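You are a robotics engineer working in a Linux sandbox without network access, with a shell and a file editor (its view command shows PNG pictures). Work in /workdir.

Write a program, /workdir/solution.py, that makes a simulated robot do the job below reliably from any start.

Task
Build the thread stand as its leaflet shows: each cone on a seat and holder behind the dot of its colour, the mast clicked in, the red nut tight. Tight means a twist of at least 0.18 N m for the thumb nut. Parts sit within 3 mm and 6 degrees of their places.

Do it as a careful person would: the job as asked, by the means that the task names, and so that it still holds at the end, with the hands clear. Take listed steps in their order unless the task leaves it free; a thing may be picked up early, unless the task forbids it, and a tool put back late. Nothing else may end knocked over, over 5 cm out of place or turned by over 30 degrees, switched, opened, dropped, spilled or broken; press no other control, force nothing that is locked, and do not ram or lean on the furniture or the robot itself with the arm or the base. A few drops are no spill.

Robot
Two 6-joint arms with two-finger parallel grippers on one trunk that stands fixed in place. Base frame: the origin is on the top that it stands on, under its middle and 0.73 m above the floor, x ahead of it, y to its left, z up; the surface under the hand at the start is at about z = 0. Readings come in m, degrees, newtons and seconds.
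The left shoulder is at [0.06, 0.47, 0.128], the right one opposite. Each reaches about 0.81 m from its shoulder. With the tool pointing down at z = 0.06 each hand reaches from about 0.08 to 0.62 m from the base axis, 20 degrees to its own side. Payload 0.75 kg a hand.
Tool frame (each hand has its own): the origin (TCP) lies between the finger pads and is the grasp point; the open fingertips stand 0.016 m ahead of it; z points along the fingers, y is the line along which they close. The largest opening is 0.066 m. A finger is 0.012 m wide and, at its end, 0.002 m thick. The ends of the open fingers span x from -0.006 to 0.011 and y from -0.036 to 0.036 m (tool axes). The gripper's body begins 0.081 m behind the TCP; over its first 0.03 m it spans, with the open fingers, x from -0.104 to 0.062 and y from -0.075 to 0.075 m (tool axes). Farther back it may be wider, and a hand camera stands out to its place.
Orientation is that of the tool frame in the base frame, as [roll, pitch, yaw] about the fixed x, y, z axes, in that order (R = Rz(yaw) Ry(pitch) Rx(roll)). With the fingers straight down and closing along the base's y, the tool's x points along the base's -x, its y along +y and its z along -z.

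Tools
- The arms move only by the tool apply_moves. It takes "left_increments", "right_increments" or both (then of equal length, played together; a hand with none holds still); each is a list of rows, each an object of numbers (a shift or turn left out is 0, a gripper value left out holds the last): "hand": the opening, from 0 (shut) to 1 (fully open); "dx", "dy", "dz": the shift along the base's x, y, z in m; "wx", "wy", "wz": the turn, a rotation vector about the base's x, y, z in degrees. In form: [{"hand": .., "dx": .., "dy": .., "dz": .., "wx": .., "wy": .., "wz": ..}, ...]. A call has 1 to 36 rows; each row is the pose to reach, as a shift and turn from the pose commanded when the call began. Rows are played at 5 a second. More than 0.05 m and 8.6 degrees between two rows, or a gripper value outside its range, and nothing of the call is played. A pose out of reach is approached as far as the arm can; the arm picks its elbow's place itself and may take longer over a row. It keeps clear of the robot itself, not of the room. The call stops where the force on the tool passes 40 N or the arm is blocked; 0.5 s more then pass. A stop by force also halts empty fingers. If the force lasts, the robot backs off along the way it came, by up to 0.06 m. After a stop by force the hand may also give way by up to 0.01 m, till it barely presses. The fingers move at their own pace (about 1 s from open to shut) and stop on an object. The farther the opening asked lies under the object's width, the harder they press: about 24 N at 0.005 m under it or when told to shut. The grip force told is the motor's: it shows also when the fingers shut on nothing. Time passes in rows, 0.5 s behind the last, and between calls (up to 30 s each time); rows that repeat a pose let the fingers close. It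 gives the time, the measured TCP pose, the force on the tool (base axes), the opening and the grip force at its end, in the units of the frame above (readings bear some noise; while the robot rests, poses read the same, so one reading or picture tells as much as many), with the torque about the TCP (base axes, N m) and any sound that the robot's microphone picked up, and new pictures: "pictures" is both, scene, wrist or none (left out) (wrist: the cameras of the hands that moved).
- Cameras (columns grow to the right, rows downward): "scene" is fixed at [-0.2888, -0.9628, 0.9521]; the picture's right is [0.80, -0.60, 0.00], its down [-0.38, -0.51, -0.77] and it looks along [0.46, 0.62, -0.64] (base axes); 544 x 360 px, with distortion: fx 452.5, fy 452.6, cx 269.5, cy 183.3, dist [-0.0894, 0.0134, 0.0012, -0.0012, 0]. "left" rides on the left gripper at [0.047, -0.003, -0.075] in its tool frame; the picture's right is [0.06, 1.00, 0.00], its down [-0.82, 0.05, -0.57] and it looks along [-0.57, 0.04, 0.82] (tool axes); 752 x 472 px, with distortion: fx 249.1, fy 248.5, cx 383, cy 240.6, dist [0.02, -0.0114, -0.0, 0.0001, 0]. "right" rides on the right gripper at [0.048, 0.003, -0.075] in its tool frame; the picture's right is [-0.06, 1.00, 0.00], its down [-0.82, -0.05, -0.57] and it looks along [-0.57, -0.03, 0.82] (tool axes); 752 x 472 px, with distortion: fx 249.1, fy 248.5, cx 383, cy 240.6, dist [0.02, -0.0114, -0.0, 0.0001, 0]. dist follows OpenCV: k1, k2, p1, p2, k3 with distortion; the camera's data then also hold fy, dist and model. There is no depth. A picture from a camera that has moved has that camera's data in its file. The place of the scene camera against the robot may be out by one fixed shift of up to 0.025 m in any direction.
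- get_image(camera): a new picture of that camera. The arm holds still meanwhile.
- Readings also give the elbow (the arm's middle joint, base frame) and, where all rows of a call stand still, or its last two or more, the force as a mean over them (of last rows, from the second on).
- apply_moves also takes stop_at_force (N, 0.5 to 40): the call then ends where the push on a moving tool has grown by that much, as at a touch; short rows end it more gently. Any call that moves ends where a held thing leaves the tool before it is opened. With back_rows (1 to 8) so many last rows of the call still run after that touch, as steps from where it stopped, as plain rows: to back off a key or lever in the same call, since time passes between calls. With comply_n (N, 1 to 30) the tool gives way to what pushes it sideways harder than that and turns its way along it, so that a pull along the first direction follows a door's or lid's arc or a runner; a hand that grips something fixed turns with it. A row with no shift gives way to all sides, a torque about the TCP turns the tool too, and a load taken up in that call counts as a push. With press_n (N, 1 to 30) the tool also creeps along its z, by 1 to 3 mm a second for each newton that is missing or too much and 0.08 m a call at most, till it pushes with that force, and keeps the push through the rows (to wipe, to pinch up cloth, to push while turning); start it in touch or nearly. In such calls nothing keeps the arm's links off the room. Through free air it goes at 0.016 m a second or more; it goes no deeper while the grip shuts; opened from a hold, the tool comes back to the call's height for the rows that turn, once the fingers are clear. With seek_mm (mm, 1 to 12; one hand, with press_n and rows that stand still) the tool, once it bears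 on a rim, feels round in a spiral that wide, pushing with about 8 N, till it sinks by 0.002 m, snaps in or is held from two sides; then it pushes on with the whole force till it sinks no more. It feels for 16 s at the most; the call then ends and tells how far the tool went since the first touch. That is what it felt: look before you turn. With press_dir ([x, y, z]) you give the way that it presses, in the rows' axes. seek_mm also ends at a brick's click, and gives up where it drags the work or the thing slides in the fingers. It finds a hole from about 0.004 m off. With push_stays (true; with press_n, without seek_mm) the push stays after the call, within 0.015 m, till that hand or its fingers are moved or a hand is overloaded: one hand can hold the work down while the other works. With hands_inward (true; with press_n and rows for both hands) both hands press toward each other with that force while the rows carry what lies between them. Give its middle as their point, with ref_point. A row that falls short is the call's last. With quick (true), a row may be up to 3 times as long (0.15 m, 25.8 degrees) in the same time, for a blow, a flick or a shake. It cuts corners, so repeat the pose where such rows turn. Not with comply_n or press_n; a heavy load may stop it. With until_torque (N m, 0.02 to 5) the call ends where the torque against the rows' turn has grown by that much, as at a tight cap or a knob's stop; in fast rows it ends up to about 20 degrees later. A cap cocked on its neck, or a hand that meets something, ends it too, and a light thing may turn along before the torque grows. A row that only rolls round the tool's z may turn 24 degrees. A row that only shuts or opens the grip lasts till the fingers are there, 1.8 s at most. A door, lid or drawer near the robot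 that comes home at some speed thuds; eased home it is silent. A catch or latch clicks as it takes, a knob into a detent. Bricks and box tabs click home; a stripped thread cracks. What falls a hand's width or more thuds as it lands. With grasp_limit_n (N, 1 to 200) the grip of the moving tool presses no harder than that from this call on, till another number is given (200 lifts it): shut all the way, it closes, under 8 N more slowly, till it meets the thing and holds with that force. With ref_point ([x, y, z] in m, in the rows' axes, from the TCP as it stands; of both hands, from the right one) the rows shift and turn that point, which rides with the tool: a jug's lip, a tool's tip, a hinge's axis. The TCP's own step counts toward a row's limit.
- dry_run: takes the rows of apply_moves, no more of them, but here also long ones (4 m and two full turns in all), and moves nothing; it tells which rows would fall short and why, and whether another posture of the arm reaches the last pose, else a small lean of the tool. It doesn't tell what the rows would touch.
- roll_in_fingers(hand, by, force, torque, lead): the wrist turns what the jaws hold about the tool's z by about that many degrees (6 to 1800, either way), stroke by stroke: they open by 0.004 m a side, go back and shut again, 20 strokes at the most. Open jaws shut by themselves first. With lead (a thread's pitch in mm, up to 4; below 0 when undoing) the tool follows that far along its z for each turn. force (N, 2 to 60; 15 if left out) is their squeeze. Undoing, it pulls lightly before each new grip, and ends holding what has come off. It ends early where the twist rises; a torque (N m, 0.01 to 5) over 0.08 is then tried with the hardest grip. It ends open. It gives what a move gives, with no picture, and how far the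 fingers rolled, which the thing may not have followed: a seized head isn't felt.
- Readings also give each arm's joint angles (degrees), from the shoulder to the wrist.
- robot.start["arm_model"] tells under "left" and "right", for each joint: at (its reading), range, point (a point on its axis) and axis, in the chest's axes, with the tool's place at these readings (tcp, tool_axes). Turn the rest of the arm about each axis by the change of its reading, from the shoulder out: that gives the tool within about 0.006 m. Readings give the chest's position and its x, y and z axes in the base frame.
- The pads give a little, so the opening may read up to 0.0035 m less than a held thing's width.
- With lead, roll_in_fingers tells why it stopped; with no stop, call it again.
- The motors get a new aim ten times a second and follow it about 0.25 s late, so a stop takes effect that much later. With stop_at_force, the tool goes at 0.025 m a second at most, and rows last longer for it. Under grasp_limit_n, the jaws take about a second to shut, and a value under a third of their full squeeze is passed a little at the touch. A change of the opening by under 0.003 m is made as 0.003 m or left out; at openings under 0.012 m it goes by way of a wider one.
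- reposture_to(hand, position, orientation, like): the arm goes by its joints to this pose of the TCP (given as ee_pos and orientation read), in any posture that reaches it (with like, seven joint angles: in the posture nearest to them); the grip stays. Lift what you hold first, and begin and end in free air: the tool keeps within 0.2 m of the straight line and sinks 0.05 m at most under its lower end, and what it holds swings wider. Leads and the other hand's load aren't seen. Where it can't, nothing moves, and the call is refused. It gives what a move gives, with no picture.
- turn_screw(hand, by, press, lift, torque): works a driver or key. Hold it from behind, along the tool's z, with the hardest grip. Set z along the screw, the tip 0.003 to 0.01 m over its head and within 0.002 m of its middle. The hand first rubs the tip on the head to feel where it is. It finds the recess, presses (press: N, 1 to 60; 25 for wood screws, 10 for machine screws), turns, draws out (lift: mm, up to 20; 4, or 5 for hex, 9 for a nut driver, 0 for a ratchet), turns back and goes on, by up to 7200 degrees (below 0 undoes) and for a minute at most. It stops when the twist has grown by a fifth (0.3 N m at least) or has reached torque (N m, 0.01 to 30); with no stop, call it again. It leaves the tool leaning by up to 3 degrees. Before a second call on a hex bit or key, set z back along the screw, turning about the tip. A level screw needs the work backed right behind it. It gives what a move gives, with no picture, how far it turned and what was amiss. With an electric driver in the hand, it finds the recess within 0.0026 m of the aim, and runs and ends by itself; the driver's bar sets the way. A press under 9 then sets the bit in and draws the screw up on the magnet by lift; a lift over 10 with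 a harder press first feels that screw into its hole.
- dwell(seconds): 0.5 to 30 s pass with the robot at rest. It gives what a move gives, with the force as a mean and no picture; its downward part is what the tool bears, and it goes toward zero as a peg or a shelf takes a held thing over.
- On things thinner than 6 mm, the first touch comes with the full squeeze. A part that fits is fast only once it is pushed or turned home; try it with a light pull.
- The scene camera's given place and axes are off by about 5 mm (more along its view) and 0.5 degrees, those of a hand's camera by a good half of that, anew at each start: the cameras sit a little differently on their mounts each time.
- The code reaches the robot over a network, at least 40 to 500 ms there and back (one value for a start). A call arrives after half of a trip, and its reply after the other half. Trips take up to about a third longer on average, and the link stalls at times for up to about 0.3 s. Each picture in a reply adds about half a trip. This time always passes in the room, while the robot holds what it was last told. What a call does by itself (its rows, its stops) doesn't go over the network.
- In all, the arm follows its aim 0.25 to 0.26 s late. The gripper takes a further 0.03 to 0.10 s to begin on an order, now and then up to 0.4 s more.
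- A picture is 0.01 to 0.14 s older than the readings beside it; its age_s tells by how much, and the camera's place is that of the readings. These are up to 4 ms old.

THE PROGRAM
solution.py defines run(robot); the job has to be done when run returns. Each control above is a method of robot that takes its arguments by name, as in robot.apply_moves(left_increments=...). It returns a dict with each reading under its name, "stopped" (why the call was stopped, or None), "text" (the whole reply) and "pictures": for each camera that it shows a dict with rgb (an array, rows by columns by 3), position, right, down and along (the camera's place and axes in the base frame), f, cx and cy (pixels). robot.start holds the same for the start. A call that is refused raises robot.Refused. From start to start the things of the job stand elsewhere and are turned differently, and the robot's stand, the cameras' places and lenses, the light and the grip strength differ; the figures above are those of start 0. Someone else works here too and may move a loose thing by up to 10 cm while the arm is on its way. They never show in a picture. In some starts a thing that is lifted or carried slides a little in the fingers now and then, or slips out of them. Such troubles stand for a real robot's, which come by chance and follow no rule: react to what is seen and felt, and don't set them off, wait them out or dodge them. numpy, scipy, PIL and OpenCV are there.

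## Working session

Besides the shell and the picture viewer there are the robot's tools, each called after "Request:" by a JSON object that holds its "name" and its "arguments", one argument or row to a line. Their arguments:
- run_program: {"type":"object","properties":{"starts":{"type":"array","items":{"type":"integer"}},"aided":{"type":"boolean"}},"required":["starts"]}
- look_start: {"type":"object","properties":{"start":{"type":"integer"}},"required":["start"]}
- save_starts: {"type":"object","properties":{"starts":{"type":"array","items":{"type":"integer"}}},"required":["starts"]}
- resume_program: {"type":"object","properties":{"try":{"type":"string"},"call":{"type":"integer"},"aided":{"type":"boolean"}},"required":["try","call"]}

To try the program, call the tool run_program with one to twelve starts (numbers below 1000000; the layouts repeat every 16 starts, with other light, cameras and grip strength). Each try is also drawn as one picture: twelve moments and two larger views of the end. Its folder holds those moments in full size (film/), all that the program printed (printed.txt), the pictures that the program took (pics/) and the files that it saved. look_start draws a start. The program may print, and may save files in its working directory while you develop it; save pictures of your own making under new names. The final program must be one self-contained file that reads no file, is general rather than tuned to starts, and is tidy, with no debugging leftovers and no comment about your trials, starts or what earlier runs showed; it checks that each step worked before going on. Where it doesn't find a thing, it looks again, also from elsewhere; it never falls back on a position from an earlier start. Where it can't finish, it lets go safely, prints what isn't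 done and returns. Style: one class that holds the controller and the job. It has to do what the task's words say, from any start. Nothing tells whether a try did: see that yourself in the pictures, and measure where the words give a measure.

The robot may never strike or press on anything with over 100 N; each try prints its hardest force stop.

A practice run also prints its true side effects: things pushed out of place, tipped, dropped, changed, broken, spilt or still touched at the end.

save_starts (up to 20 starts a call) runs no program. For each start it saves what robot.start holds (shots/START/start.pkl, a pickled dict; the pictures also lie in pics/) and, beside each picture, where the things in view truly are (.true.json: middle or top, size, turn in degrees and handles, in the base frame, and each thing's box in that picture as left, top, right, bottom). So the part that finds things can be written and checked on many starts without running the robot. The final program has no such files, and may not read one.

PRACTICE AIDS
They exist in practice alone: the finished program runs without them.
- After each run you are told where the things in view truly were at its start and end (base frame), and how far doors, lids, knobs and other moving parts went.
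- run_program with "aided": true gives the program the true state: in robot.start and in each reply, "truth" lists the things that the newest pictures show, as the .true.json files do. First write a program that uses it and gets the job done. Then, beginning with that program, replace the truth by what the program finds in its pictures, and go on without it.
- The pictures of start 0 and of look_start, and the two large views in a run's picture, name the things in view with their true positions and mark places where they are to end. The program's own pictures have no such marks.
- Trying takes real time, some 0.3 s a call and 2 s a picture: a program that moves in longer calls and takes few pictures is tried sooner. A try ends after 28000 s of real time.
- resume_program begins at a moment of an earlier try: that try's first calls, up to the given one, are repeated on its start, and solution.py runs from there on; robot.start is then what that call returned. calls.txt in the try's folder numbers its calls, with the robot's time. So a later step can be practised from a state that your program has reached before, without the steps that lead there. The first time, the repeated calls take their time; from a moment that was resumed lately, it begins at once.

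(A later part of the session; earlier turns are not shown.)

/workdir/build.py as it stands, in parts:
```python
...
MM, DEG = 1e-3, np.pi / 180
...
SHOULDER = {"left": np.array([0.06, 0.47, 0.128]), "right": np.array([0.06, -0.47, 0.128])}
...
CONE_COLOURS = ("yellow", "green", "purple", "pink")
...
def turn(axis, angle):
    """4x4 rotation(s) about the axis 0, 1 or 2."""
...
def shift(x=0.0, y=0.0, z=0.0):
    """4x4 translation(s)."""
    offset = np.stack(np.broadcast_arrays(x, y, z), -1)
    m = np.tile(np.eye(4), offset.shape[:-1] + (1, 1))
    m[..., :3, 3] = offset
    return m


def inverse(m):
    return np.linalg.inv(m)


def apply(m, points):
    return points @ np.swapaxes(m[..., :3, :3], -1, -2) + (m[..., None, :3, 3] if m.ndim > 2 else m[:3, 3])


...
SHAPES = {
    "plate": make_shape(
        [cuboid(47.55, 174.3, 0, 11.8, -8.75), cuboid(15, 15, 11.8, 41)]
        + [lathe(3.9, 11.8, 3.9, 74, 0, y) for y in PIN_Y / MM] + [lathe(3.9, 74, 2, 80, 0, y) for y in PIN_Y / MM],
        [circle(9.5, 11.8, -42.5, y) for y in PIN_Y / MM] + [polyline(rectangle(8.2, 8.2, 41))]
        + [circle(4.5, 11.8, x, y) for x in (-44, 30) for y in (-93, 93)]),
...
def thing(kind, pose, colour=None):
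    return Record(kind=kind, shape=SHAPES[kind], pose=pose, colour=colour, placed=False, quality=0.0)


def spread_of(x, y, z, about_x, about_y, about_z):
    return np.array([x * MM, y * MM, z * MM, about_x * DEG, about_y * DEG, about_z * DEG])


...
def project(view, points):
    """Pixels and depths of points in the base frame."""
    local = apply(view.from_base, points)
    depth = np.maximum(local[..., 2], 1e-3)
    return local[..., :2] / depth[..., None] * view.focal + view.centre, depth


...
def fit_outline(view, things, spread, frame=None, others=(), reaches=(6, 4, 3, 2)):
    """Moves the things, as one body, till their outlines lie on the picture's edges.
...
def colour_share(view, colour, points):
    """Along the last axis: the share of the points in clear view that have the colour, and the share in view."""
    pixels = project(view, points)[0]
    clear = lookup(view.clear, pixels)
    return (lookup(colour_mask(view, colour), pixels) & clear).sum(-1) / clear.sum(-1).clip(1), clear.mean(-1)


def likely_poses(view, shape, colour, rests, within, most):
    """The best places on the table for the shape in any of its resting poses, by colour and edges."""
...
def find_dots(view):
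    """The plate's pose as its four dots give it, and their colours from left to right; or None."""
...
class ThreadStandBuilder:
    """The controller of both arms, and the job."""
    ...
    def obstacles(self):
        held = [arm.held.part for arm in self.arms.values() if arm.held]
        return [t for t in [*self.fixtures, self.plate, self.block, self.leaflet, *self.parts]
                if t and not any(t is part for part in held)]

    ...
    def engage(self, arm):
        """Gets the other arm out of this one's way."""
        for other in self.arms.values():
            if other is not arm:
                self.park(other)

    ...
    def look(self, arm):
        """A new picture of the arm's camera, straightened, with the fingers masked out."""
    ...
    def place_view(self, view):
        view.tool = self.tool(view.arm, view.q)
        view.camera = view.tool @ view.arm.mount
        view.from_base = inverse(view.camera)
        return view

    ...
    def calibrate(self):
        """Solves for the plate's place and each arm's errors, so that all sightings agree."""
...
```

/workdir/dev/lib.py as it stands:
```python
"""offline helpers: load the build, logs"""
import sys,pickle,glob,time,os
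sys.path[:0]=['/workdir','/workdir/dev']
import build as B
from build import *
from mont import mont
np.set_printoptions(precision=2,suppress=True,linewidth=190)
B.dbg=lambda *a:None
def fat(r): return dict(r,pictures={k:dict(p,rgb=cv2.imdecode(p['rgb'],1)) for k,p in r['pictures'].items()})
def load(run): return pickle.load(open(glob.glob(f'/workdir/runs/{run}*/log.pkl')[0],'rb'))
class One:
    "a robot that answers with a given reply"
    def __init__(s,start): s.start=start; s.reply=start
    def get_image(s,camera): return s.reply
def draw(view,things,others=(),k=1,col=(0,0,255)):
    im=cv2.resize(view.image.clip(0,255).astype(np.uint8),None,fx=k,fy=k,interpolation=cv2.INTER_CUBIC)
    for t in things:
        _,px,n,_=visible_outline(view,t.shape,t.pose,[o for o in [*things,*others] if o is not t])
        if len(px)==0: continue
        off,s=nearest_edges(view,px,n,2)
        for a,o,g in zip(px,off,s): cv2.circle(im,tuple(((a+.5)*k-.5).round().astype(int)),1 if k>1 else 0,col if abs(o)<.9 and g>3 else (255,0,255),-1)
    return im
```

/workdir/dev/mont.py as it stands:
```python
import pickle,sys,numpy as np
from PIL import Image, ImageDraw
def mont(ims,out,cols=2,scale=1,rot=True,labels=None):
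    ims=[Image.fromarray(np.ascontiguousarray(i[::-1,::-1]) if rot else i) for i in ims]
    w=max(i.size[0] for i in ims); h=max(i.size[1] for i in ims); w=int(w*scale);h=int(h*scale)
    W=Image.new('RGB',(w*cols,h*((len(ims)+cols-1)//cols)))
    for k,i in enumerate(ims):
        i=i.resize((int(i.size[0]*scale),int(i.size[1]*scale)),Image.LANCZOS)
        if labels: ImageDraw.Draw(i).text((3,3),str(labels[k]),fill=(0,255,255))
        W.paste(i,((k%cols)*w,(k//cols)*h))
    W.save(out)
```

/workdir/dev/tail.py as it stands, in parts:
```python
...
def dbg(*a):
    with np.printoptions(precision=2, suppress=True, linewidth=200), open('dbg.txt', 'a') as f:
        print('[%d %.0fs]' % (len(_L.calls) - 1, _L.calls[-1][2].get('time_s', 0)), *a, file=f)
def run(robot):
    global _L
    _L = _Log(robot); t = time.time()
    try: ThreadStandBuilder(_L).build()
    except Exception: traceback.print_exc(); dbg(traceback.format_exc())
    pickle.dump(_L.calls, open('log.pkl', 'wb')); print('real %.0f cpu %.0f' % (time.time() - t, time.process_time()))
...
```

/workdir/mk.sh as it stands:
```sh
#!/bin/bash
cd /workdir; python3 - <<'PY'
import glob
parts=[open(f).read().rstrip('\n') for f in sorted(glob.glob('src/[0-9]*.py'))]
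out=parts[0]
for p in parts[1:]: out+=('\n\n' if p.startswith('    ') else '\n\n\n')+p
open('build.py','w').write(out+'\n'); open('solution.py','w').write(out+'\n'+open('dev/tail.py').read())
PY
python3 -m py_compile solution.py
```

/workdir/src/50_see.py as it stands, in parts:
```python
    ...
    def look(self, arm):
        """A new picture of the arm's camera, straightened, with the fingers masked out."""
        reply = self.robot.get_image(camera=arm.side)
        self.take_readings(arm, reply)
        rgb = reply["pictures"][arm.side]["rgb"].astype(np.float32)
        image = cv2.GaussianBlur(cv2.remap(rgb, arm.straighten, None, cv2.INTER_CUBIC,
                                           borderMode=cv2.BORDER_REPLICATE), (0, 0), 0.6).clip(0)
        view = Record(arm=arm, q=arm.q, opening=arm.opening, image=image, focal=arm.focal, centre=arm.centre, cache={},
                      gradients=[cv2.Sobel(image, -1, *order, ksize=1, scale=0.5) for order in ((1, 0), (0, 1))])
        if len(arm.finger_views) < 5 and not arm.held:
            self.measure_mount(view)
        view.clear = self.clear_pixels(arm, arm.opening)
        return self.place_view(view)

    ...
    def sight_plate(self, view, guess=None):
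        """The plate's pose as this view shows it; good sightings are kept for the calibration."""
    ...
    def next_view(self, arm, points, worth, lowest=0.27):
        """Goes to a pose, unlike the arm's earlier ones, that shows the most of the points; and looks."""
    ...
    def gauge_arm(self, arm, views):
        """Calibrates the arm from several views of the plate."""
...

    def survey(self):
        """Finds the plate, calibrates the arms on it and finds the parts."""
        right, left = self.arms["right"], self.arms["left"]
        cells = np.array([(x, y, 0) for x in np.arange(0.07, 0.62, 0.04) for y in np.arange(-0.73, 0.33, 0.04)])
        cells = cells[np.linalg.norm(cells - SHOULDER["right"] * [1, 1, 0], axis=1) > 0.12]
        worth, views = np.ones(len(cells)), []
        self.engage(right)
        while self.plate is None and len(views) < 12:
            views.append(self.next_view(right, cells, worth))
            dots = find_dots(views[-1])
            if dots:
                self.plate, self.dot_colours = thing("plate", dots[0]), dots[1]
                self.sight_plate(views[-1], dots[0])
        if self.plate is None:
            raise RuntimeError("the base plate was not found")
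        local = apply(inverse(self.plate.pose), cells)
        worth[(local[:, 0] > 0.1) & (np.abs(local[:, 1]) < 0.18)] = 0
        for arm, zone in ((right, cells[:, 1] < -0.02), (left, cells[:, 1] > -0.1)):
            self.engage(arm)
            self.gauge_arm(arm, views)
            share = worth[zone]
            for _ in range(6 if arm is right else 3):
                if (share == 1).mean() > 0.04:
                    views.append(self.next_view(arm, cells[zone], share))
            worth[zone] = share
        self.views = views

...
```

Request:
{"name": "run_program", "arguments": {
  "starts": [16,19],
  "aided": true
}}

```text
start 16: the program ran to its end; ended at 4 s after 3 calls; force stops 0; side effects: none; picture: runs/008_start16/film.png
truly, at the start (base frame, m): cone seat middle [0.259, 0.037, 0.006], turned -109.0 degrees; cone holder middle [0.243, 0.148, 0.021], turned -91.0 degrees; overlock thread cone middle [0.319, -0.448, 0.054], turned -89.0 degrees; cone seat middle [0.32, 0.205, 0.006], turned -65.0 degrees; cone holder middle [0.091, 0.028, 0.021], turned -121.0 degrees; overlock thread cone middle [0.446, -0.495, 0.054], turned 131.0 degrees; cone seat middle [0.321, 0.12, 0.006], turned -88.0 degrees; cone holder middle [0.234, -0.127, 0.021], turned -77.0 degrees; overlock thread cone middle [0.298, -0.365, 0.054], turned -76.0 degrees; cone seat middle [0.451, 0.229, 0.006], turned -130.0 degrees; cone holder middle [0.166, -0.04, 0.021], turned -100.0 degrees; overlock thread cone middle [0.414, -0.407, 0.054], turned -101.0 degrees; thread guide bar middle [0.428, -0.148, 0.006], turned 84.0 degrees; brass collar middle [0.151, -0.152, 0.005], turned 99.0 degrees; square mast middle [0.113, -0.301, 0.111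], turned -122.0 degrees; thumb nut middle [0.255, -0.219, 0.008], turned -46.0 degrees
truly, at the end (base frame, m): cone seat middle [0.259, 0.037, 0.006], turned -109.0 degrees; cone holder middle [0.243, 0.148, 0.021], turned -91.0 degrees; overlock thread cone middle [0.319, -0.448, 0.054], turned -89.0 degrees; cone seat middle [0.32, 0.205, 0.006], turned -65.0 degrees; cone holder middle [0.091, 0.028, 0.021], turned -121.0 degrees; overlock thread cone middle [0.446, -0.495, 0.054], turned 131.0 degrees; cone seat middle [0.321, 0.12, 0.006], turned -88.0 degrees; cone holder middle [0.234, -0.127, 0.021], turned -77.0 degrees; overlock thread cone middle [0.298, -0.365, 0.054], turned -76.0 degrees; cone seat middle [0.451, 0.229, 0.006], turned -130.0 degrees; cone holder middle [0.166, -0.04, 0.021], turned -100.0 degrees; overlock thread cone middle [0.414, -0.407, 0.054], turned -101.0 degrees; thread guide bar middle [0.428, -0.148, 0.006], turned 84.0 degrees; brass collar middle [0.151, -0.152, 0.005], turned 99.0 degrees; square mast middle [0.113, -0.301, 0.111], turned -122.0 degrees; thumb nut middle [0.255, -0.219, 0.008], turned -46.0 degrees
Traceback (most recent call last):
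  File "solution.py", line 909, in run
    try: ThreadStandBuilder(_L).build()
         ~~~~~~~~~~~~~~~~~~~~~~~~~~~~^^
  File "solution.py", line 882, in build
    self.survey()
    ~~~~~~~~~~~^^
  File "solution.py", line 862, in survey
    views.append(self.next_view(right, cells, worth))
                 ~~~~~~~~~~~~~~^^^^^^^^^^^^^^^^^^^^^
  File "solution.py", line 837, in next_view
    return self.look(arm)
           ~~~~~~~~~^^^^^
  File "solution.py", line 718, in look
    self.take_readings(arm, reply)
    ~~~~~~~~~~~~~~~~~~^^^^^^^^^^^^
  File "solution.py", line 530, in take_readings
    pose = shift(*reply[arm.side + "_ee_pos"])
                  ~~~~~^^^^^^^^^^^^^^^^^^^^^^
KeyError: 'right_ee_pos'
real 4 cpu 1

start 19: the program ran to its end; ended at 5 s after 3 calls; force stops 0; side effects: none; picture: runs/008_start19/film.png
truly, at the start (base frame, m): cone seat middle [0.329, -0.142, 0.006], turned -97.0 degrees; cone holder middle [0.265, -0.068, 0.021], turned -107.0 degrees; overlock thread cone middle [0.276, -0.716, 0.054], turned -92.0 degrees; cone seat middle [0.345, -0.026, 0.006], turned -80.0 degrees; cone holder middle [0.202, -0.179, 0.021], turned -84.0 degrees; overlock thread cone middle [0.546, -0.609, 0.054], turned -123.0 degrees; cone seat middle [0.425, -0.146, 0.006], turned -117.0 degrees; cone holder middle [0.292, -0.359, 0.021], turned -92.0 degrees; overlock thread cone middle [0.282, -0.576, 0.054], turned -88.0 degrees; cone seat middle [0.442, -0.058, 0.006], turned -92.0 degrees; cone holder middle [0.232, -0.25, 0.021], turned -179.0 degrees; overlock thread cone middle [0.416, -0.666, 0.054], turned -119.0 degrees; thread guide bar middle [0.104, -0.218, 0.006], turned -72.0 degrees; brass collar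 middle [0.286, -0.46, 0.005], turned -136.0 degrees; square mast middle [0.188, -0.591, 0.111], turned -69.0 degrees; thumb nut middle [0.237, -0.409, 0.008], turned -87.0 degrees
truly, at the end (base frame, m): cone seat middle [0.329, -0.142, 0.006], turned -97.0 degrees; cone holder middle [0.265, -0.068, 0.021], turned -107.0 degrees; overlock thread cone middle [0.276, -0.716, 0.054], turned -92.0 degrees; cone seat middle [0.345, -0.026, 0.006], turned -80.0 degrees; cone holder middle [0.202, -0.179, 0.021], turned -84.0 degrees; overlock thread cone middle [0.546, -0.609, 0.054], turned -123.0 degrees; cone seat middle [0.425, -0.146, 0.006], turned -117.0 degrees; cone holder middle [0.292, -0.359, 0.021], turned -92.0 degrees; overlock thread cone middle [0.282, -0.576, 0.054], turned -88.0 degrees; cone seat middle [0.442, -0.058, 0.006], turned -92.0 degrees; cone holder middle [0.232, -0.25, 0.021], turned -179.0 degrees; overlock thread cone middle [0.416, -0.666, 0.054], turned -119.0 degrees; thread guide bar middle [0.104, -0.218, 0.006], turned -72.0 degrees; brass collar middle [0.286, -0.46, 0.005], turned -136.0 degrees; square mast middle [0.188, -0.591, 0.111], turned -69.0 degrees; thumb nut middle [0.237, -0.409, 0.008], turned -87.0 degrees
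Traceback (most recent call last):
  File "solution.py", line 909, in run
    try: ThreadStandBuilder(_L).build()
         ~~~~~~~~~~~~~~~~~~~~~~~~~~~~^^
  File "solution.py", line 882, in build
    self.survey()
    ~~~~~~~~~~~^^
  File "solution.py", line 862, in survey
    views.append(self.next_view(right, cells, worth))
                 ~~~~~~~~~~~~~~^^^^^^^^^^^^^^^^^^^^^
  File "solution.py", line 837, in next_view
    return self.look(arm)
           ~~~~~~~~~^^^^^
  File "solution.py", line 718, in look
    self.take_readings(arm, reply)
    ~~~~~~~~~~~~~~~~~~^^^^^^^^^^^^
  File "solution.py", line 530, in take_readings
    pose = shift(*reply[arm.side + "_ee_pos"])
                  ~~~~~^^^^^^^^^^^^^^^^^^^^^^
KeyError: 'right_ee_pos'
real 3 cpu 1
```

```bash
cd /workdir; cat runs/008*/dbg.txt
```

```text
[3 0s] Traceback (most recent call last):
  File "solution.py", line 909, in run
    try: ThreadStandBuilder(_L).build()
         ~~~~~~~~~~~~~~~~~~~~~~~~~~~~^^
  File "solution.py", line 882, in build
    self.survey()
    ~~~~~~~~~~~^^
  File "solution.py", line 862, in survey
    views.append(self.next_view(right, cells, worth))
                 ~~~~~~~~~~~~~~^^^^^^^^^^^^^^^^^^^^^
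  File "solution.py", line 837, in next_view
    return self.look(arm)
           ~~~~~~~~~^^^^^
  File "solution.py", line 718, in look
    self.take_readings(arm, reply)
    ~~~~~~~~~~~~~~~~~~^^^^^^^^^^^^
  File "solution.py", line 530, in take_readings
    pose = shift(*reply[arm.side + "_ee_pos"])
                  ~~~~~^^^^^^^^^^^^^^^^^^^^^^
KeyError: 'right_ee_pos'

[3 0s] Traceback (most recent call last):
  File "solution.py", line 909, in run
    try: ThreadStandBuilder(_L).build()
         ~~~~~~~~~~~~~~~~~~~~~~~~~~~~^^
  File "solution.py", line 882, in build
    self.survey()
    ~~~~~~~~~~~^^
  File "solution.py", line 862, in survey
    views.append(self.next_view(right, cells, worth))
                 ~~~~~~~~~~~~~~^^^^^^^^^^^^^^^^^^^^^
  File "solution.py", line 837, in next_view
    return self.look(arm)
           ~~~~~~~~~^^^^^
  File "solution.py", line 718, in look
    self.take_readings(arm, reply)
    ~~~~~~~~~~~~~~~~~~^^^^^^^^^^^^
  File "solution.py", line 530, in take_readings
    pose = shift(*reply[arm.side + "_ee_pos"])
                  ~~~~~^^^^^^^^^^^^^^^^^^^^^^
KeyError: 'right_ee_pos'
```

```bash
cd /workdir && python3 - <<'EOF'
s=open('src/50_see.py').read()
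s=s.replace('''reply = self.robot.get_image(camera=arm.side)''','''reply = self.robot.apply_moves(**{arm.side + "_increments": [{"dz": 0.0}]}, pictures="wrist")''')
open('src/50_see.py','w').write(s)
s=open('dev/tail.py').read().replace("traceback.print_exc(); dbg(traceback.format_exc())","print('EXC'); dbg(traceback.format_exc()[-1200:])")
open('dev/tail.py','w').write(s)
s=open('dev/lib.py').read().replace("def get_image(s,camera): return s.reply","def apply_moves(s,**k): return s.reply")
s+='''class Replay:
    "answers with the logged replies, in order"
    Refused=type('Refused',(Exception,),{})
    def __init__(s,calls): s.calls=calls; s.start=fat(calls[0][2]); s.i=0
    def __getattr__(s,name):
        def f(**kw):
            s.i+=1
            if s.i>=len(s.calls): raise StopIteration
            return fat(s.calls[s.i][2])
        return f
'''
open('dev/lib.py','w').write(s)
EOF
./mk.sh
```

```text
(no output)
```

Request:
{"name": "run_program", "arguments": {
  "starts": [19],
  "aided": true
}}

```text
start 19: the program ran to its end; ended at 111 s after 48 calls; force stops 0; side effects: none; picture: runs/009_start19/film.png
truly, at the start (base frame, m): cone seat middle [0.329, -0.142, 0.006], turned -97.0 degrees; cone holder middle [0.265, -0.068, 0.021], turned -107.0 degrees; overlock thread cone middle [0.276, -0.716, 0.054], turned -92.0 degrees; cone seat middle [0.345, -0.026, 0.006], turned -80.0 degrees; cone holder middle [0.202, -0.179, 0.021], turned -84.0 degrees; overlock thread cone middle [0.546, -0.609, 0.054], turned -123.0 degrees; cone seat middle [0.425, -0.146, 0.006], turned -117.0 degrees; cone holder middle [0.292, -0.359, 0.021], turned -92.0 degrees; overlock thread cone middle [0.282, -0.576, 0.054], turned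 -88.0 degrees; cone seat middle [0.442, -0.058, 0.006], turned -92.0 degrees; cone holder middle [0.232, -0.25, 0.021], turned -179.0 degrees; overlock thread cone middle [0.416, -0.666, 0.054], turned -119.0 degrees; thread guide bar middle [0.104, -0.218, 0.006], turned -72.0 degrees; brass collar middle [0.286, -0.46, 0.005], turned -136.0 degrees; square mast middle [0.188, -0.591, 0.111], turned -69.0 degrees; thumb nut middle [0.237, -0.409, 0.008], turned -87.0 degrees
truly, at the end (base frame, m): cone seat middle [0.329, -0.142, 0.006], turned -97.0 degrees; cone holder middle [0.265, -0.068, 0.021], turned -107.0 degrees; overlock thread cone middle [0.276, -0.716, 0.054], turned -92.0 degrees; cone seat middle [0.345, -0.026, 0.006], turned -80.0 degrees; cone holder middle [0.202, -0.179, 0.021], turned -84.0 degrees; overlock thread cone middle [0.546, -0.609, 0.054], turned -123.0 degrees; cone seat middle [0.425, -0.146, 0.006], turned -117.0 degrees; cone holder middle [0.292, -0.359, 0.021], turned -92.0 degrees; overlock thread cone middle [0.282, -0.576, 0.054], turned -88.0 degrees; cone seat middle [0.442, -0.058, 0.006], turned -92.0 degrees; cone holder middle [0.232, -0.25, 0.021], turned -179.0 degrees; overlock thread cone middle [0.416, -0.666, 0.054], turned -119.0 degrees; thread guide bar middle [0.104, -0.218, 0.006], turned -72.0 degrees; brass collar middle [0.286, -0.46, 0.005], turned -136.0 degrees; square mast middle [0.188, -0.591, 0.111], turned -69.0 degrees; thumb nut middle [0.237, -0.409, 0.008], turned -87.0 degrees
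real 82 cpu 5
```

```bash
cd /workdir; cat runs/009*/dbg.txt
```

```text
[21 50s] calib 0.11s [ 406.61 -387.97] [-0.22 -0.38 -0.06 -2.13  1.6   2.73  0.05  0.01  0.14 -0.28 -0.11 -0.11 -0.11 -0.14  0.06]
[23 55s] calib 0.06s [ 405.55 -386.21] [-0.   -0.25 -0.16 -2.07  1.77  2.87  0.04 -0.    0.28 -0.05  0.11 -0.12 -0.11 -0.24  0.01]
[25 59s] calib 0.07s [ 406.54 -386.05] [ 0.    0.07 -0.36 -2.06  1.74  2.92  0.01 -0.    0.49  0.03  0.11 -0.17 -0.09 -0.2   0.01]
[27 64s] calib 0.06s [ 406.6  -385.41] [-0.   -0.02 -0.31 -1.97  1.73  2.84  0.02  0.    0.33  0.07  0.5  -0.24 -0.06 -0.31  0.01]
[40 97s] calib 0.22s [ 406.9  -385.33] [ 0.04 -0.02 -0.23 -0.24 -0.19 -0.4   0.02 -0.42  0.02 -0.37  0.98  0.01 -0.08 -0.15 -0.32]
```

```bash
cd /workdir/dev && cat > t1.py <<'EOF'
from lib import *
calls=load(sys.argv[1]); ims=[];lab=[]
for i,(n,k,r) in enumerate(calls[1:],1):
    for h,p in fat(r)['pictures'].items(): ims.append(p['rgb']); lab.append(f"{i} {h} {np.round(r[h+'_ee_pos'],2)}")
mont(ims,'/tmp/a.png',cols=4,scale=.55,labels=lab)
EOF
python3 t1.py 009
```

```text
(no output)
```

View /tmp/a.png

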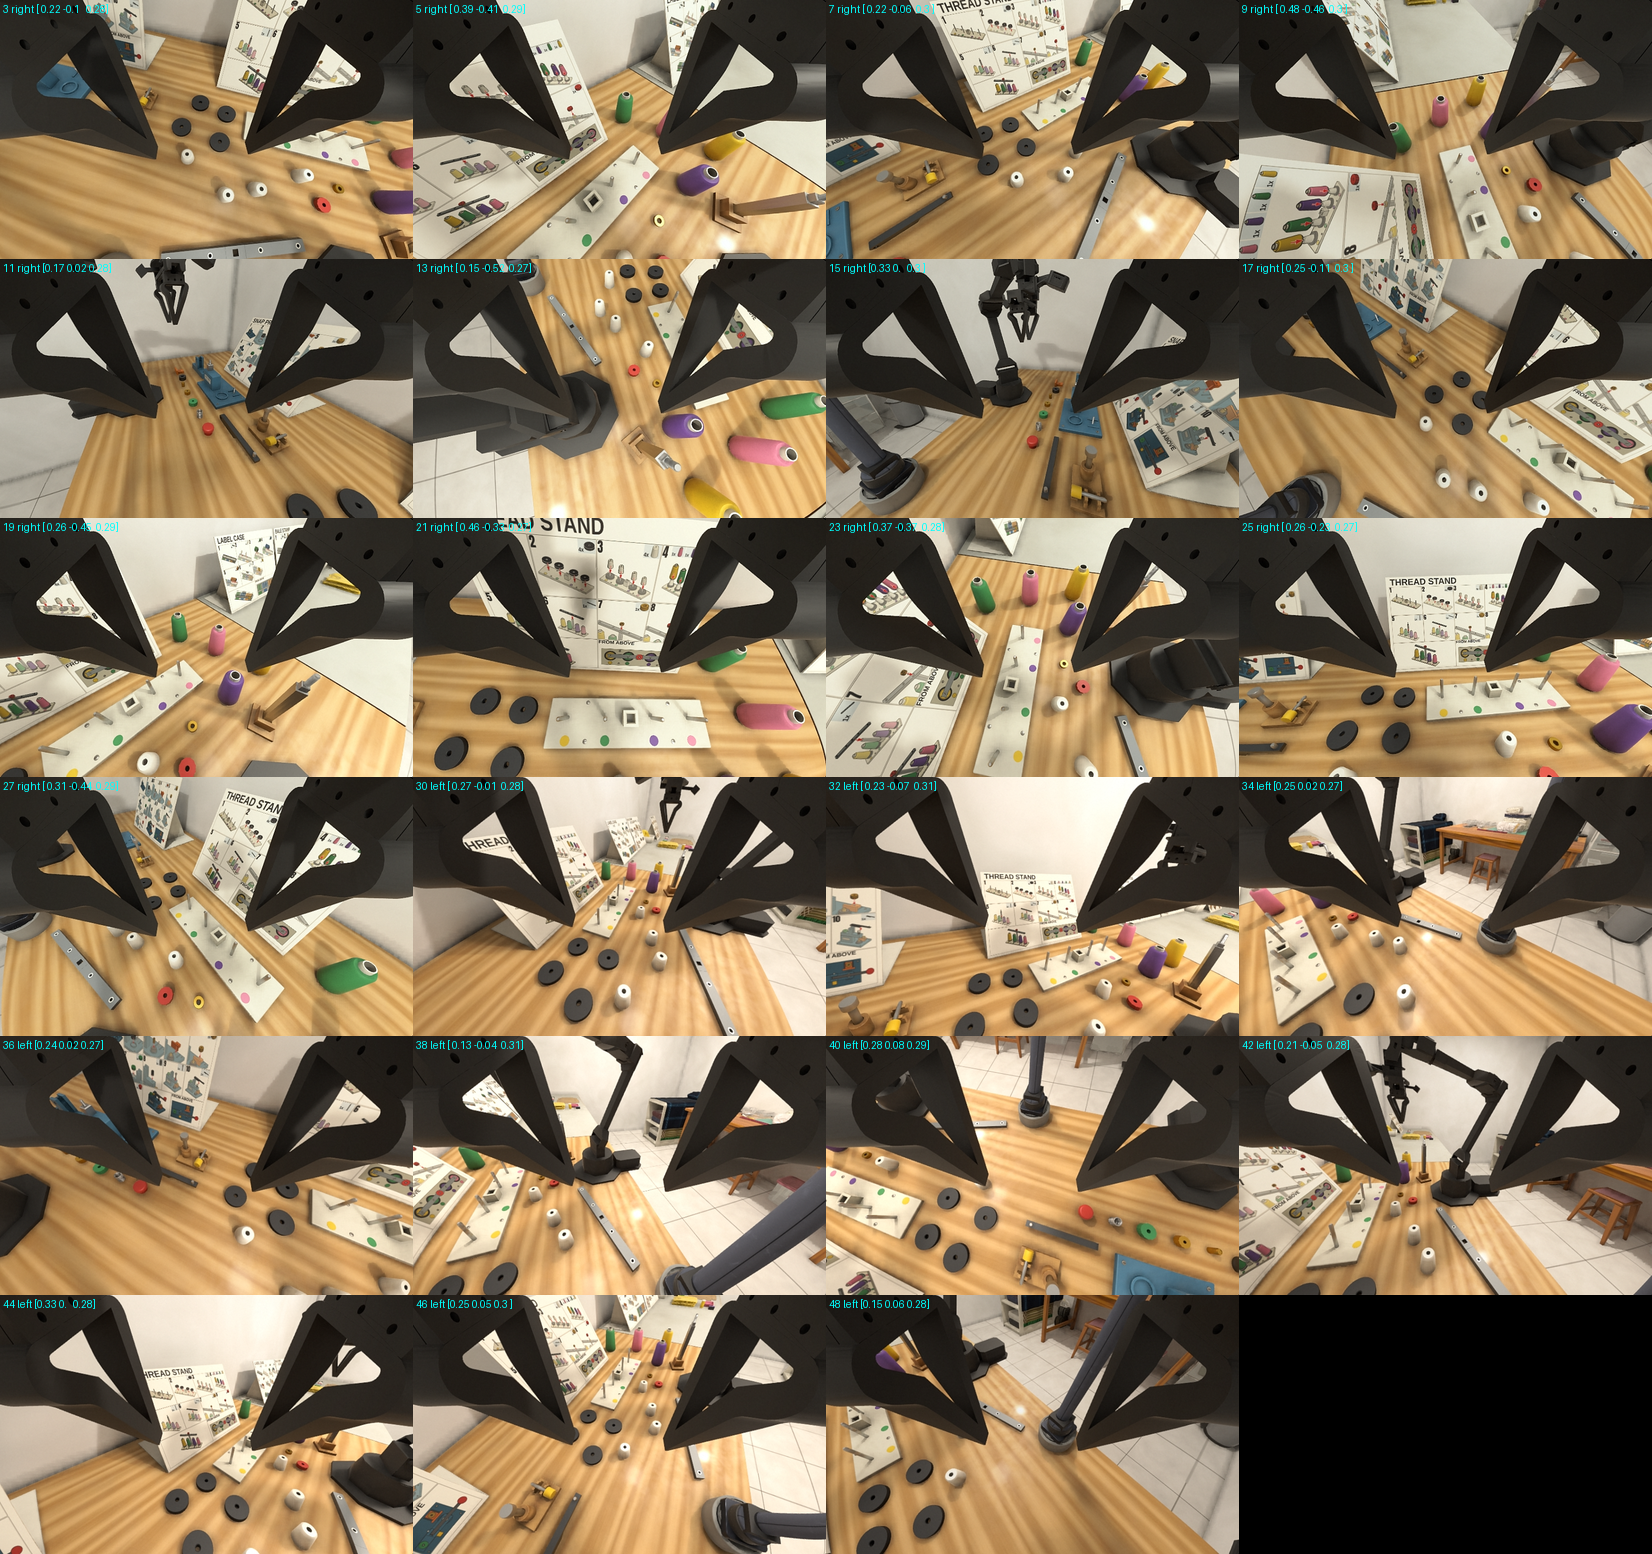

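```bash
cd /workdir && python3 - <<'EOF'
s=open('src/50_see.py').read()
a=s.index('    def survey(self):')
s=s[:a]+'''    def detect(self, view, kind, colour, within, rests=None, most=2):
        """Things of the kind that the view shows where within() allows, each with how well it fits."""
        shape, found = SHAPES[kind], []
        if rests is None:
            yaws = np.arange(0, 2 * np.pi / shape.turns, 4 * MM / shape.reach) if shape.turns else [0]
            rests = [turn(2, yaw) for yaw in yaws]
        for pose in likely_poses(view, shape, colour, rests, within, most):
            found.append(thing(kind, pose, colour))
            others = [t for t in self.obstacles() if t.kind != kind and np.linalg.norm((t.pose - pose)[:2, 3]) > 0.02]
            fit = fit_outline(view, found[-1:], spread_of(9, 9, 1.2, 0.4, 0.4, 9), None, others, (4, 3, 2))
            share = colour_share(view, colour, apply(fit.pose, shape.probes))[0]
            found[-1].pose, found[-1].quality = fit.pose, fit.support * min(1, fit.shown / 0.8) * min(1, share / 0.7)
        return found

    def in_work_area(self, points):
        x, y = apply(inverse(self.plate.pose), points)[:, :2].T
        return (-0.4 < x) & (x < 0.3) & (np.abs(y) < 0.5) & ((np.abs(x + 0.009) > 0.045) | (np.abs(y) > 0.17))

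    def survey(self):
        """Finds the plate, calibrates the arms on it and finds the parts."""
        right, left = self.arms["right"], self.arms["left"]
        row = np.array([(x, y, 0) for x in (0.3, 0.38) for y in np.arange(-0.5, 0.1, 0.04)])
        worth, views = np.ones(len(row)), []
        self.engage(right)
        while self.plate is None and len(views) < 12:
            views.append(self.next_view(right, row, worth))
            dots = find_dots(views[-1])
            if dots:
                self.plate, self.dot_colours = thing("plate", dots[0]), dots[1]
                self.sight_plate(views[-1], dots[0])
        if self.plate is None:
            raise RuntimeError("the base plate was not found")
        cells = np.array([(x, y, 0) for x in np.arange(-0.33, 0.21, 0.04) for y in np.arange(-0.38, 0.39, 0.04)
                          if x < 0.1 or abs(y) > 0.2])
        cells = apply(self.plate.pose, cells)
        cells = cells[np.linalg.norm(cells - SHOULDER["right"] * [1, 1, 0], axis=1) > 0.12]
        worth = np.ones(len(cells))
        self.gauge_arm(right, views)
        for _ in range(4):
            views.append(self.next_view(right, cells, worth))
        self.engage(left)
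        self.gauge_arm(left, views)
        self.views = views

    def build(self):
        self.survey()


def run(robot):
    ThreadStandBuilder(robot).build()
'''
open('src/50_see.py','w').write(s)
EOF
./mk.sh
```

```text
(no output)
```

Request:
{"name": "run_program", "arguments": {
  "starts": [16,17],
  "aided": true
}}

```text
start 16: the program ran to its end; ended at 66 s after 32 calls; force stops 0; side effects: none; picture: runs/010_start16/film.png
truly, at the start (base frame, m): cone seat middle [0.259, 0.037, 0.006], turned -109.0 degrees; cone holder middle [0.243, 0.148, 0.021], turned -91.0 degrees; overlock thread cone middle [0.319, -0.448, 0.054], turned -89.0 degrees; cone seat middle [0.32, 0.205, 0.006], turned -65.0 degrees; cone holder middle [0.091, 0.028, 0.021], turned -121.0 degrees; overlock thread cone middle [0.446, -0.495, 0.054], turned 131.0 degrees; cone seat middle [0.321, 0.12, 0.006], turned -88.0 degrees; cone holder middle [0.234, -0.127, 0.021], turned -77.0 degrees; overlock thread cone middle [0.298, -0.365, 0.054], turned -76.0 degrees; cone seat middle [0.451, 0.229, 0.006], turned -130.0 degrees; cone holder middle [0.166, -0.04, 0.021], turned -100.0 degrees; overlock thread cone middle [0.414, -0.407, 0.054], turned -101.0 degrees; thread guide bar middle [0.428, -0.148, 0.006], turned 84.0 degrees; brass collar middle [0.151, -0.152, 0.005], turned 99.0 degrees; square mast middle [0.113, -0.301, 0.111], turned -122.0 degrees; thumb nut middle [0.255, -0.219, 0.008], turned -46.0 degrees
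truly, at the end (base frame, m): cone seat middle [0.259, 0.037, 0.006], turned -109.0 degrees; cone holder middle [0.243, 0.148, 0.021], turned -91.0 degrees; overlock thread cone middle [0.319, -0.448, 0.054], turned -89.0 degrees; cone seat middle [0.32, 0.205, 0.006], turned -65.0 degrees; cone holder middle [0.091, 0.028, 0.021], turned -121.0 degrees; overlock thread cone middle [0.446, -0.495, 0.054], turned 131.0 degrees; cone seat middle [0.321, 0.12, 0.006], turned -88.0 degrees; cone holder middle [0.234, -0.127, 0.021], turned -77.0 degrees; overlock thread cone middle [0.298, -0.365, 0.054], turned -76.0 degrees; cone seat middle [0.451, 0.229, 0.006], turned -130.0 degrees; cone holder middle [0.166, -0.04, 0.021], turned -100.0 degrees; overlock thread cone middle [0.414, -0.407, 0.054], turned -101.0 degrees; thread guide bar middle [0.428, -0.148, 0.006], turned 84.0 degrees; brass collar middle [0.151, -0.152, 0.005], turned 99.0 degrees; square mast middle [0.113, -0.301, 0.111], turned -122.0 degrees; thumb nut middle [0.255, -0.219, 0.008], turned -46.0 degrees
real 54 cpu 4

start 17: the program ran to its end; ended at 72 s after 31 calls; force stops 0; side effects: none; picture: runs/010_start17/film.png
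truly, at the start (base frame, m): cone seat middle [0.295, 0.189, 0.006], turned -89.0 degrees; cone holder middle [0.144, 0.136, 0.021], turned -90.0 degrees; overlock thread cone middle [0.271, -0.42, 0.054], turned -107.0 degrees; cone seat middle [0.346, 0.277, 0.006], turned -93.0 degrees; cone holder middle [0.145, 0.071, 0.021], turned -90.0 degrees; overlock thread cone middle [0.399, -0.398, 0.054], turned -89.0 degrees; cone seat middle [0.426, 0.155, 0.006], turned -90.0 degrees; cone holder middle [0.254, 0.064, 0.021], turned -87.0 degrees; overlock thread cone middle [0.262, -0.284, 0.054], turned -76.0 degrees; cone seat middle [0.563, 0.199, 0.006], turned -127.0 degrees; cone holder middle [0.226, -0.052, 0.021], turned -102.0 degrees; overlock thread cone middle [0.344, -0.311, 0.054], turned -100.0 degrees; thread guide bar middle [0.322, -0.06, 0.006], turned -90.0 degrees; brass collar middle [0.116, -0.019, 0.005], turned -26.0 degrees; square mast middle [0.135, -0.192, 0.111], turned -109.0 degrees; thumb nut middle [0.258, -0.208, 0.008], turned -50.0 degrees
truly, at the end (base frame, m): cone seat middle [0.295, 0.189, 0.006], turned -89.0 degrees; cone holder middle [0.144, 0.136, 0.021], turned -90.0 degrees; overlock thread cone middle [0.271, -0.42, 0.054], turned -107.0 degrees; cone seat middle [0.346, 0.277, 0.006], turned -93.0 degrees; cone holder middle [0.145, 0.071, 0.021], turned -90.0 degrees; overlock thread cone middle [0.399, -0.398, 0.054], turned -89.0 degrees; cone seat middle [0.426, 0.155, 0.006], turned -90.0 degrees; cone holder middle [0.254, 0.064, 0.021], turned -87.0 degrees; overlock thread cone middle [0.262, -0.284, 0.054], turned -76.0 degrees; cone holder middle [0.226, -0.052, 0.021], turned -102.0 degrees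; overlock thread cone middle [0.344, -0.311, 0.054], turned -100.0 degrees; thread guide bar middle [0.322, -0.06, 0.006], turned -90.0 degrees; brass collar middle [0.116, -0.019, 0.005], turned -26.0 degrees; square mast middle [0.135, -0.192, 0.111], turned -109.0 degrees; thumb nut middle [0.258, -0.208, 0.008], turned -50.0 degrees; thread stand leaflet middle [0.588, -0.126, 0.133], turned -91.0 degrees
real 56 cpu 4
```

```bash
cd /workdir && cat runs/010*/dbg.txt | cut -c1-170; cd dev; cat >> lib.py <<'EOF'
KIND={'cone seat':'seat','cone holder':'holder','overlock thread cone':'cone','square mast':'mast','thread guide bar':'bar','brass collar':'collar','thumb nut':'nut'}
def truth_of(calls):
    T={}
    for n,k,r in calls:
        for t in r.get('truth') or []:
            if t['name'] in KIND and not any(u['name']==t['name'] and np.linalg.norm(np.subtract(u['centre'],t['centre']))<.01 for u in T.values()): T[len(T)]=t
    return list(T.values())
def views_of(calls,upto=999):
    "all pictures of a log as views, calibrated on the plate"
    rb=One(fat(calls[0][2])); b=ThreadStandBuilder(rb); V=[]
    for i,(n,k,r) in enumerate(calls[1:upto],1):
        for h in r['pictures']:
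            rb.reply=fat(r); V.append(b.look(b.arms[h])); V[-1].i=i
    for v in V:
        d=find_dots(b.place_view(v))
        if d:
            if b.plate is None: b.plate=thing('plate',d[0])
            if b.sight_plate(v,d[0]) is not None: b.calibrate()
    return b,[b.place_view(v) for v in V]
EOF
cat > t1.py <<'EOF'
from lib import *
W=[('seat','black',5),('holder','white',6),('bar','grey',2),('collar','brass',3),('nut','red',2),('block','wood',3)]+[('cone',c,1) for c in CONE_COLOURS]
for run in sys.argv[1:]:
    calls=load(run); T=truth_of(calls); b,V=views_of(calls); print(run,len(V),len(b.sightings),len(T)); R={}
    for kind,col,most in W:
        t0=time.time(); good={};bad=[]
        for v in V:
            for d in b.detect(v,kind,col,b.in_work_area,most=most):
                e=[(np.linalg.norm(d.pose[:2,3]-t['centre'][:2]),k) for k,t in enumerate(T) if KIND[t['name']]==kind.replace('block','mast')]
                if min(e)[0]<.008: good.setdefault(min(e)[1],{})[v.i]=(int(d.quality*100),round(min(e)[0]*1000,1))
                else: bad.append((int(d.quality*100),v.i,tuple((d.pose[:2,3]*1000).astype(int).tolist())))
        print(' ',kind,col,'%.1fs'%(time.time()-t0),'bad',sorted(bad)[::-1][:4])
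        for k,g in good.items(): print('     ',' '.join('%d/%.1f'%x for x in sorted(g.values())[::-1][:8]))
EOF
python3 t1.py 010_start16 010_start17
```

```text
[5 7s] calib 0.13s [ 348.14 -132.25] [ 0.4   0.07  0.11 -1.02  0.2   0.14 -0.07  0.09 -0.02  0.1   1.66 -0.01  0.7  -0.53  0.1 ]
[7 11s] calib 0.14s [ 370.25 -144.16] [-0.22  0.02  0.02 -4.59 -0.47  2.23 -0.02  0.01 -0.21  0.08  0.18 -0.07 -0.1   0.07  0.01]
[9 14s] calib 0.06s [ 368.41 -143.08] [-0.    0.06 -0.01 -4.58 -0.38  2.21 -0.02  0.    0.06  0.28  0.26 -0.09 -0.16  0.04  0.01]
[11 17s] calib 0.06s [ 368.82 -143.02] [-0.    0.31 -0.08 -4.62 -0.36  2.22 -0.05 -0.01  1.02  0.29  0.22  0.03 -0.16  0.13  0.01]
[24 48s] calib 0.21s [ 361.67 -137.26] [-0.08  0.02 -0.03  0.05 -0.05  1.46  0.    0.02 -0.01 -0.17  0.05 -0.15 -0.04  0.14  0.98]
[26 53s] calib 0.21s [ 357.95 -133.09] [ 0.4  -0.06  0.15 -1.1   0.9   1.7  -0.01 -0.   -0.23 -0.39  0.14 -0.06 -0.17  0.02  0.04]
[28 58s] calib 0.15s [ 357.2  -132.43] [ 0.41 -0.04  0.2  -1.18  1.1   1.85 -0.02  0.01 -0.63 -0.23  0.09 -0.26 -0.21 -0.18  0.01]
[30 61s] calib 0.10s [ 357.11 -132.36] [ 0.41 -0.09  0.16 -1.16  1.13  1.89 -0.01  0.02 -0.19 -0.39  0.06 -0.27 -0.21 -0.23  0.01]
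[32 66s] calib 0.11s [ 356.71 -132.01] [ 0.41  0.13 -0.06 -1.19  1.4   1.9  -0.02 -0.01  0.15 -0.46  0.41 -0.39 -0.11 -0.38  0.01]
[5 8s] calib 0.13s [416.07 -86.63] [-0.   -0.08 -0.03 -1.51 -0.19 -1.18 -0.01 -0.    0.05  0.07  0.11 -0.   -0.25 -0.13 -0.01]
[7 12s] calib 0.07s [415.82 -83.06] [ 0.   -0.03 -0.87 -1.46  0.17 -2.89  0.09 -0.04  0.06  0.03  0.03 -0.04 -0.23 -0.22 -0.01]
[9 16s] calib 0.09s [414.92 -84.1 ] [ 0.    0.   -0.19 -1.55 -0.14 -3.38  0.01 -0.02  0.56 -0.   -0.15  0.07 -0.25 -0.16 -0.01]
[11 20s] calib 0.09s [415.69 -84.47] [-0.   -0.08 -0.1  -1.65 -0.23 -3.24  0.02 -0.03  0.13  0.01 -0.15  0.01 -0.31 -0.17 -0.01]
[23 54s] calib 0.21s [414.12 -82.99] [ 0.72 -0.03 -0.91 -1.83 -0.65 -2.05 -0.01 -0.04  0.23  0.13  0.11  0.22 -0.17 -0.01  0.09]
[25 58s] calib 0.15s [413.46 -82.47] [ 0.51 -0.07 -0.29 -1.81 -0.82 -2.29 -0.05 -0.   -0.27 -0.09  0.15  0.06 -0.03 -0.05 -0.01]
[27 62s] calib 0.10s [413.46 -83.04] [ 0.4  -0.58 -0.36 -1.76 -0.78 -2.52  0.06 -0.03 -0.4  -0.29  0.17  0.01 -0.03 -0.03 -0.01]
[29 66s] calib 0.08s [413.68 -83.35] [ 0.36 -0.3  -0.43 -1.72 -0.73 -2.54  0.03 -0.04 -0.62 -0.29  0.13 -0.04 -0.09 -0.02 -0.01]
[31 72s] calib 0.11s [413.41 -83.05] [ 0.41 -0.23 -0.5  -1.83 -0.6  -2.52  0.02 -0.05 -0.29 -0.13  0.16 -0.05 -0.1  -0.23 -0.01]
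010_start16 15 9 16
  seat black 0.9s bad [(43, 19, (435, 216)), (31, 26, (539, -328)), (29, 9, (16, -2)), (24, 26, (535, -372))]
      98/5.6 95/5.3 95/4.8 95/4.0 94/5.6 92/4.8 88/5.2
      97/3.9 95/4.5 94/7.7 92/4.9 89/4.3 85/6.2 81/7.4 78/3.2
      98/2.9 97/5.2 95/6.1 94/3.8 94/3.7 92/4.7 84/4.1 84/3.5
      97/5.0 97/4.7 97/4.1 96/4.6 94/4.0 80/6.9 78/3.6
  holder white 1.0s bad [(54, 9, (411, -275)), (51, 32, (410, -246)), (49, 15, (101, -321)), (47, 30, (628, -256))]
      95/3.5 92/3.5 90/3.5 89/4.8 87/3.9 87/3.5 86/4.6 85/3.3
      92/4.8 92/3.6 90/4.5 84/6.2 74/5.5 74/3.6
      92/4.3 89/4.5 88/5.6 87/4.8 87/4.7 75/4.9 69/4.3 63/4.9
      92/6.9 88/6.4 82/5.8 55/4.7
  bar grey 68.6s bad [(67, 9, (417, -230)), (40, 24, (434, -67)), (29, 19, (502, -251)), (25, 19, (550, -208))]
      97/2.5 96/2.2 95/2.7 94/2.6 93/2.8 91/2.5 90/2.3 89/2.9
  collar brass 0.1s bad [(52, 30, (546, -46)), (43, 26, (539, -52)), (41, 13, (333, -431)), (41, 13, (328, 363))]
      100/4.4 94/4.8 89/3.8 82/5.2 57/3.7 43/3.1 41/3.8 16/3.4
  nut red 0.1s bad [(33, 26, (402, -379)), (30, 30, (398, -406)), (30, 19, (398, -408)), (28, 22, (409, -373))]
      100/3.6 96/3.3 92/2.9 92/2.2 84/3.4 84/2.5 83/2.4 80/2.6
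  block wood 44.6s bad [(53, 28, (628, 71)), (48, 28, (557, 79)), (48, 28, (557, 79)), (48, 26, (628, 61))]
      62/4.0 60/3.0 49/3.6
  cone yellow 0.0s bad []
      61/4.7 60/3.8 59/2.9
  cone green 0.0s bad []
      56/5.0 40/5.8
  cone purple 0.1s bad [(40, 32, (303, -331))]
      80/3.9 79/4.4 79/3.5 77/3.3 77/3.2 69/2.2 65/3.1 63/1.7
  cone pink 0.1s bad [(54, 22, (412, -396))]
      69/0.8 68/3.0 61/1.2 52/2.3 49/4.0
010_start17 14 11 16
  seat black 0.7s bad [(32, 23, (550, -306)), (31, 25, (537, -312)), (26, 17, (85, 379)), (25, 29, (116, -402))]
      98/5.2 97/7.0 97/5.5 97/5.2 97/4.1 92/5.6 89/4.3 68/5.5
      100/5.1 98/6.8 97/5.3 97/4.1 91/4.3 82/5.7 78/4.8
      97/6.4 97/5.8 97/5.3 97/5.2 97/5.1 97/4.5 97/4.4 95/4.0
      100/6.5 98/4.9 98/3.8 97/5.0 92/4.7 90/5.0 88/4.9
  holder white 1.1s bad [(57, 19, (319, -195)), (53, 19, (321, 53)), (52, 9, (321, 36)), (50, 3, (594, -170))]
      96/3.5 89/4.5 85/5.3 85/4.2 85/3.9
      96/4.7 89/4.1 87/3.9 86/3.6 83/3.9 81/4.6 81/3.6 73/4.8
      95/3.5 82/4.6 76/6.3 74/5.9 70/3.9
      95/4.8 92/3.6 81/4.8 74/4.6 53/5.7
  bar grey 89.2s bad [(33, 3, (621, -307)), (25, 17, (682, 80)), (24, 17, (679, 76)), (20, 27, (592, -243))]
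      99/4.8 98/5.3 98/5.1 98/4.5 97/5.1 96/4.3 95/4.8 95/4.8
  collar brass 0.1s bad [(51, 29, (581, -3)), (48, 27, (387, 413)), (48, 15, (548, 6)), (46, 29, (278, -399))]
      92/3.6 87/4.6 87/4.2 85/4.6
  nut red 0.1s bad [(35, 29, (328, -300)), (31, 25, (366, -362)), (30, 15, (359, -313)), (25, 31, (365, -309))]
      96/4.5 88/4.2 87/3.5 85/4.5 84/5.0 84/4.6 84/3.1
  block wood 39.1s bad [(47, 17, (380, 408)), (45, 23, (410, 409)), (44, 25, (457, -314)), (44, 15, (348, -446))]
      69/5.4 68/3.3 67/5.2 67/3.6 63/5.2 62/6.2 55/5.5
  cone yellow 0.1s bad [(22, 29, (264, -405))]
      76/4.7 72/4.0 41/1.9
  cone green 0.1s bad [(34, 25, (396, -379))]
      73/4.4 73/4.2 67/5.1 62/3.3 37/3.3
  cone purple 0.1s bad []
      89/5.1 87/5.1 85/5.3 85/4.5 81/4.3 59/3.4
  cone pink 0.1s bad [(54, 9, (342, -319)), (14, 23, (362, -351))]
      87/4.5 84/4.5 77/4.9 69/4.4 63/6.2 60/3.2 57/3.8 28/4.3
```

```bash
cd /workdir/dev; cat >> lib.py <<'EOF'
def crop(view,things,others=(),k=4,size=(94,118),at=None):
    im=draw(view,things,others,k); c=project(view,apply(things[0].pose,things[0].shape.middle if at is None else np.array(at)))[0]
    r,cc=int(np.clip(c[1]-size[1]/2,0,472-size[1])),int(np.clip(c[0]-size[0]/2,0,752-size[0]))
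    return im[r*k:(r+size[1])*k,cc*k:(cc+size[0])*k]
EOF
cat > t1.py <<'EOF'
from lib import *
ims=[];lab=[]
for run in ('010_start16','010_start17'):
    calls=load(run); T=truth_of(calls); b,V=views_of(calls); m=[t for t in T if 'mast' in t['name']][0]
    D=[(d.quality,v,d) for v in V for d in b.detect(v,'block','wood',lambda p:np.linalg.norm(p[:,:2]-m['centre'][:2],axis=1)<.015,most=1)]
    for q,v,d in sorted(D,key=lambda x:-x[0])[:2]: ims.append(crop(v,[d,thing('mast',d.pose@shift(z=.01))],k=3,size=(130,150),at=(0,0,.05))); lab.append((v.i,round(q,2)))
    for c in ('yellow','green'):
        D=[(d.quality,v,d) for v in V for d in b.detect(v,'cone',c,b.in_work_area,most=1)]
        for q,v,d in sorted(D,key=lambda x:-x[0])[:1]: ims.append(crop(v,[d],k=3,size=(130,150))); lab.append((v.i,round(q,2)))
mont(ims,'/tmp/a.png',cols=4,labels=lab)
EOF
python3 t1.py
```

```text
(no output)
```

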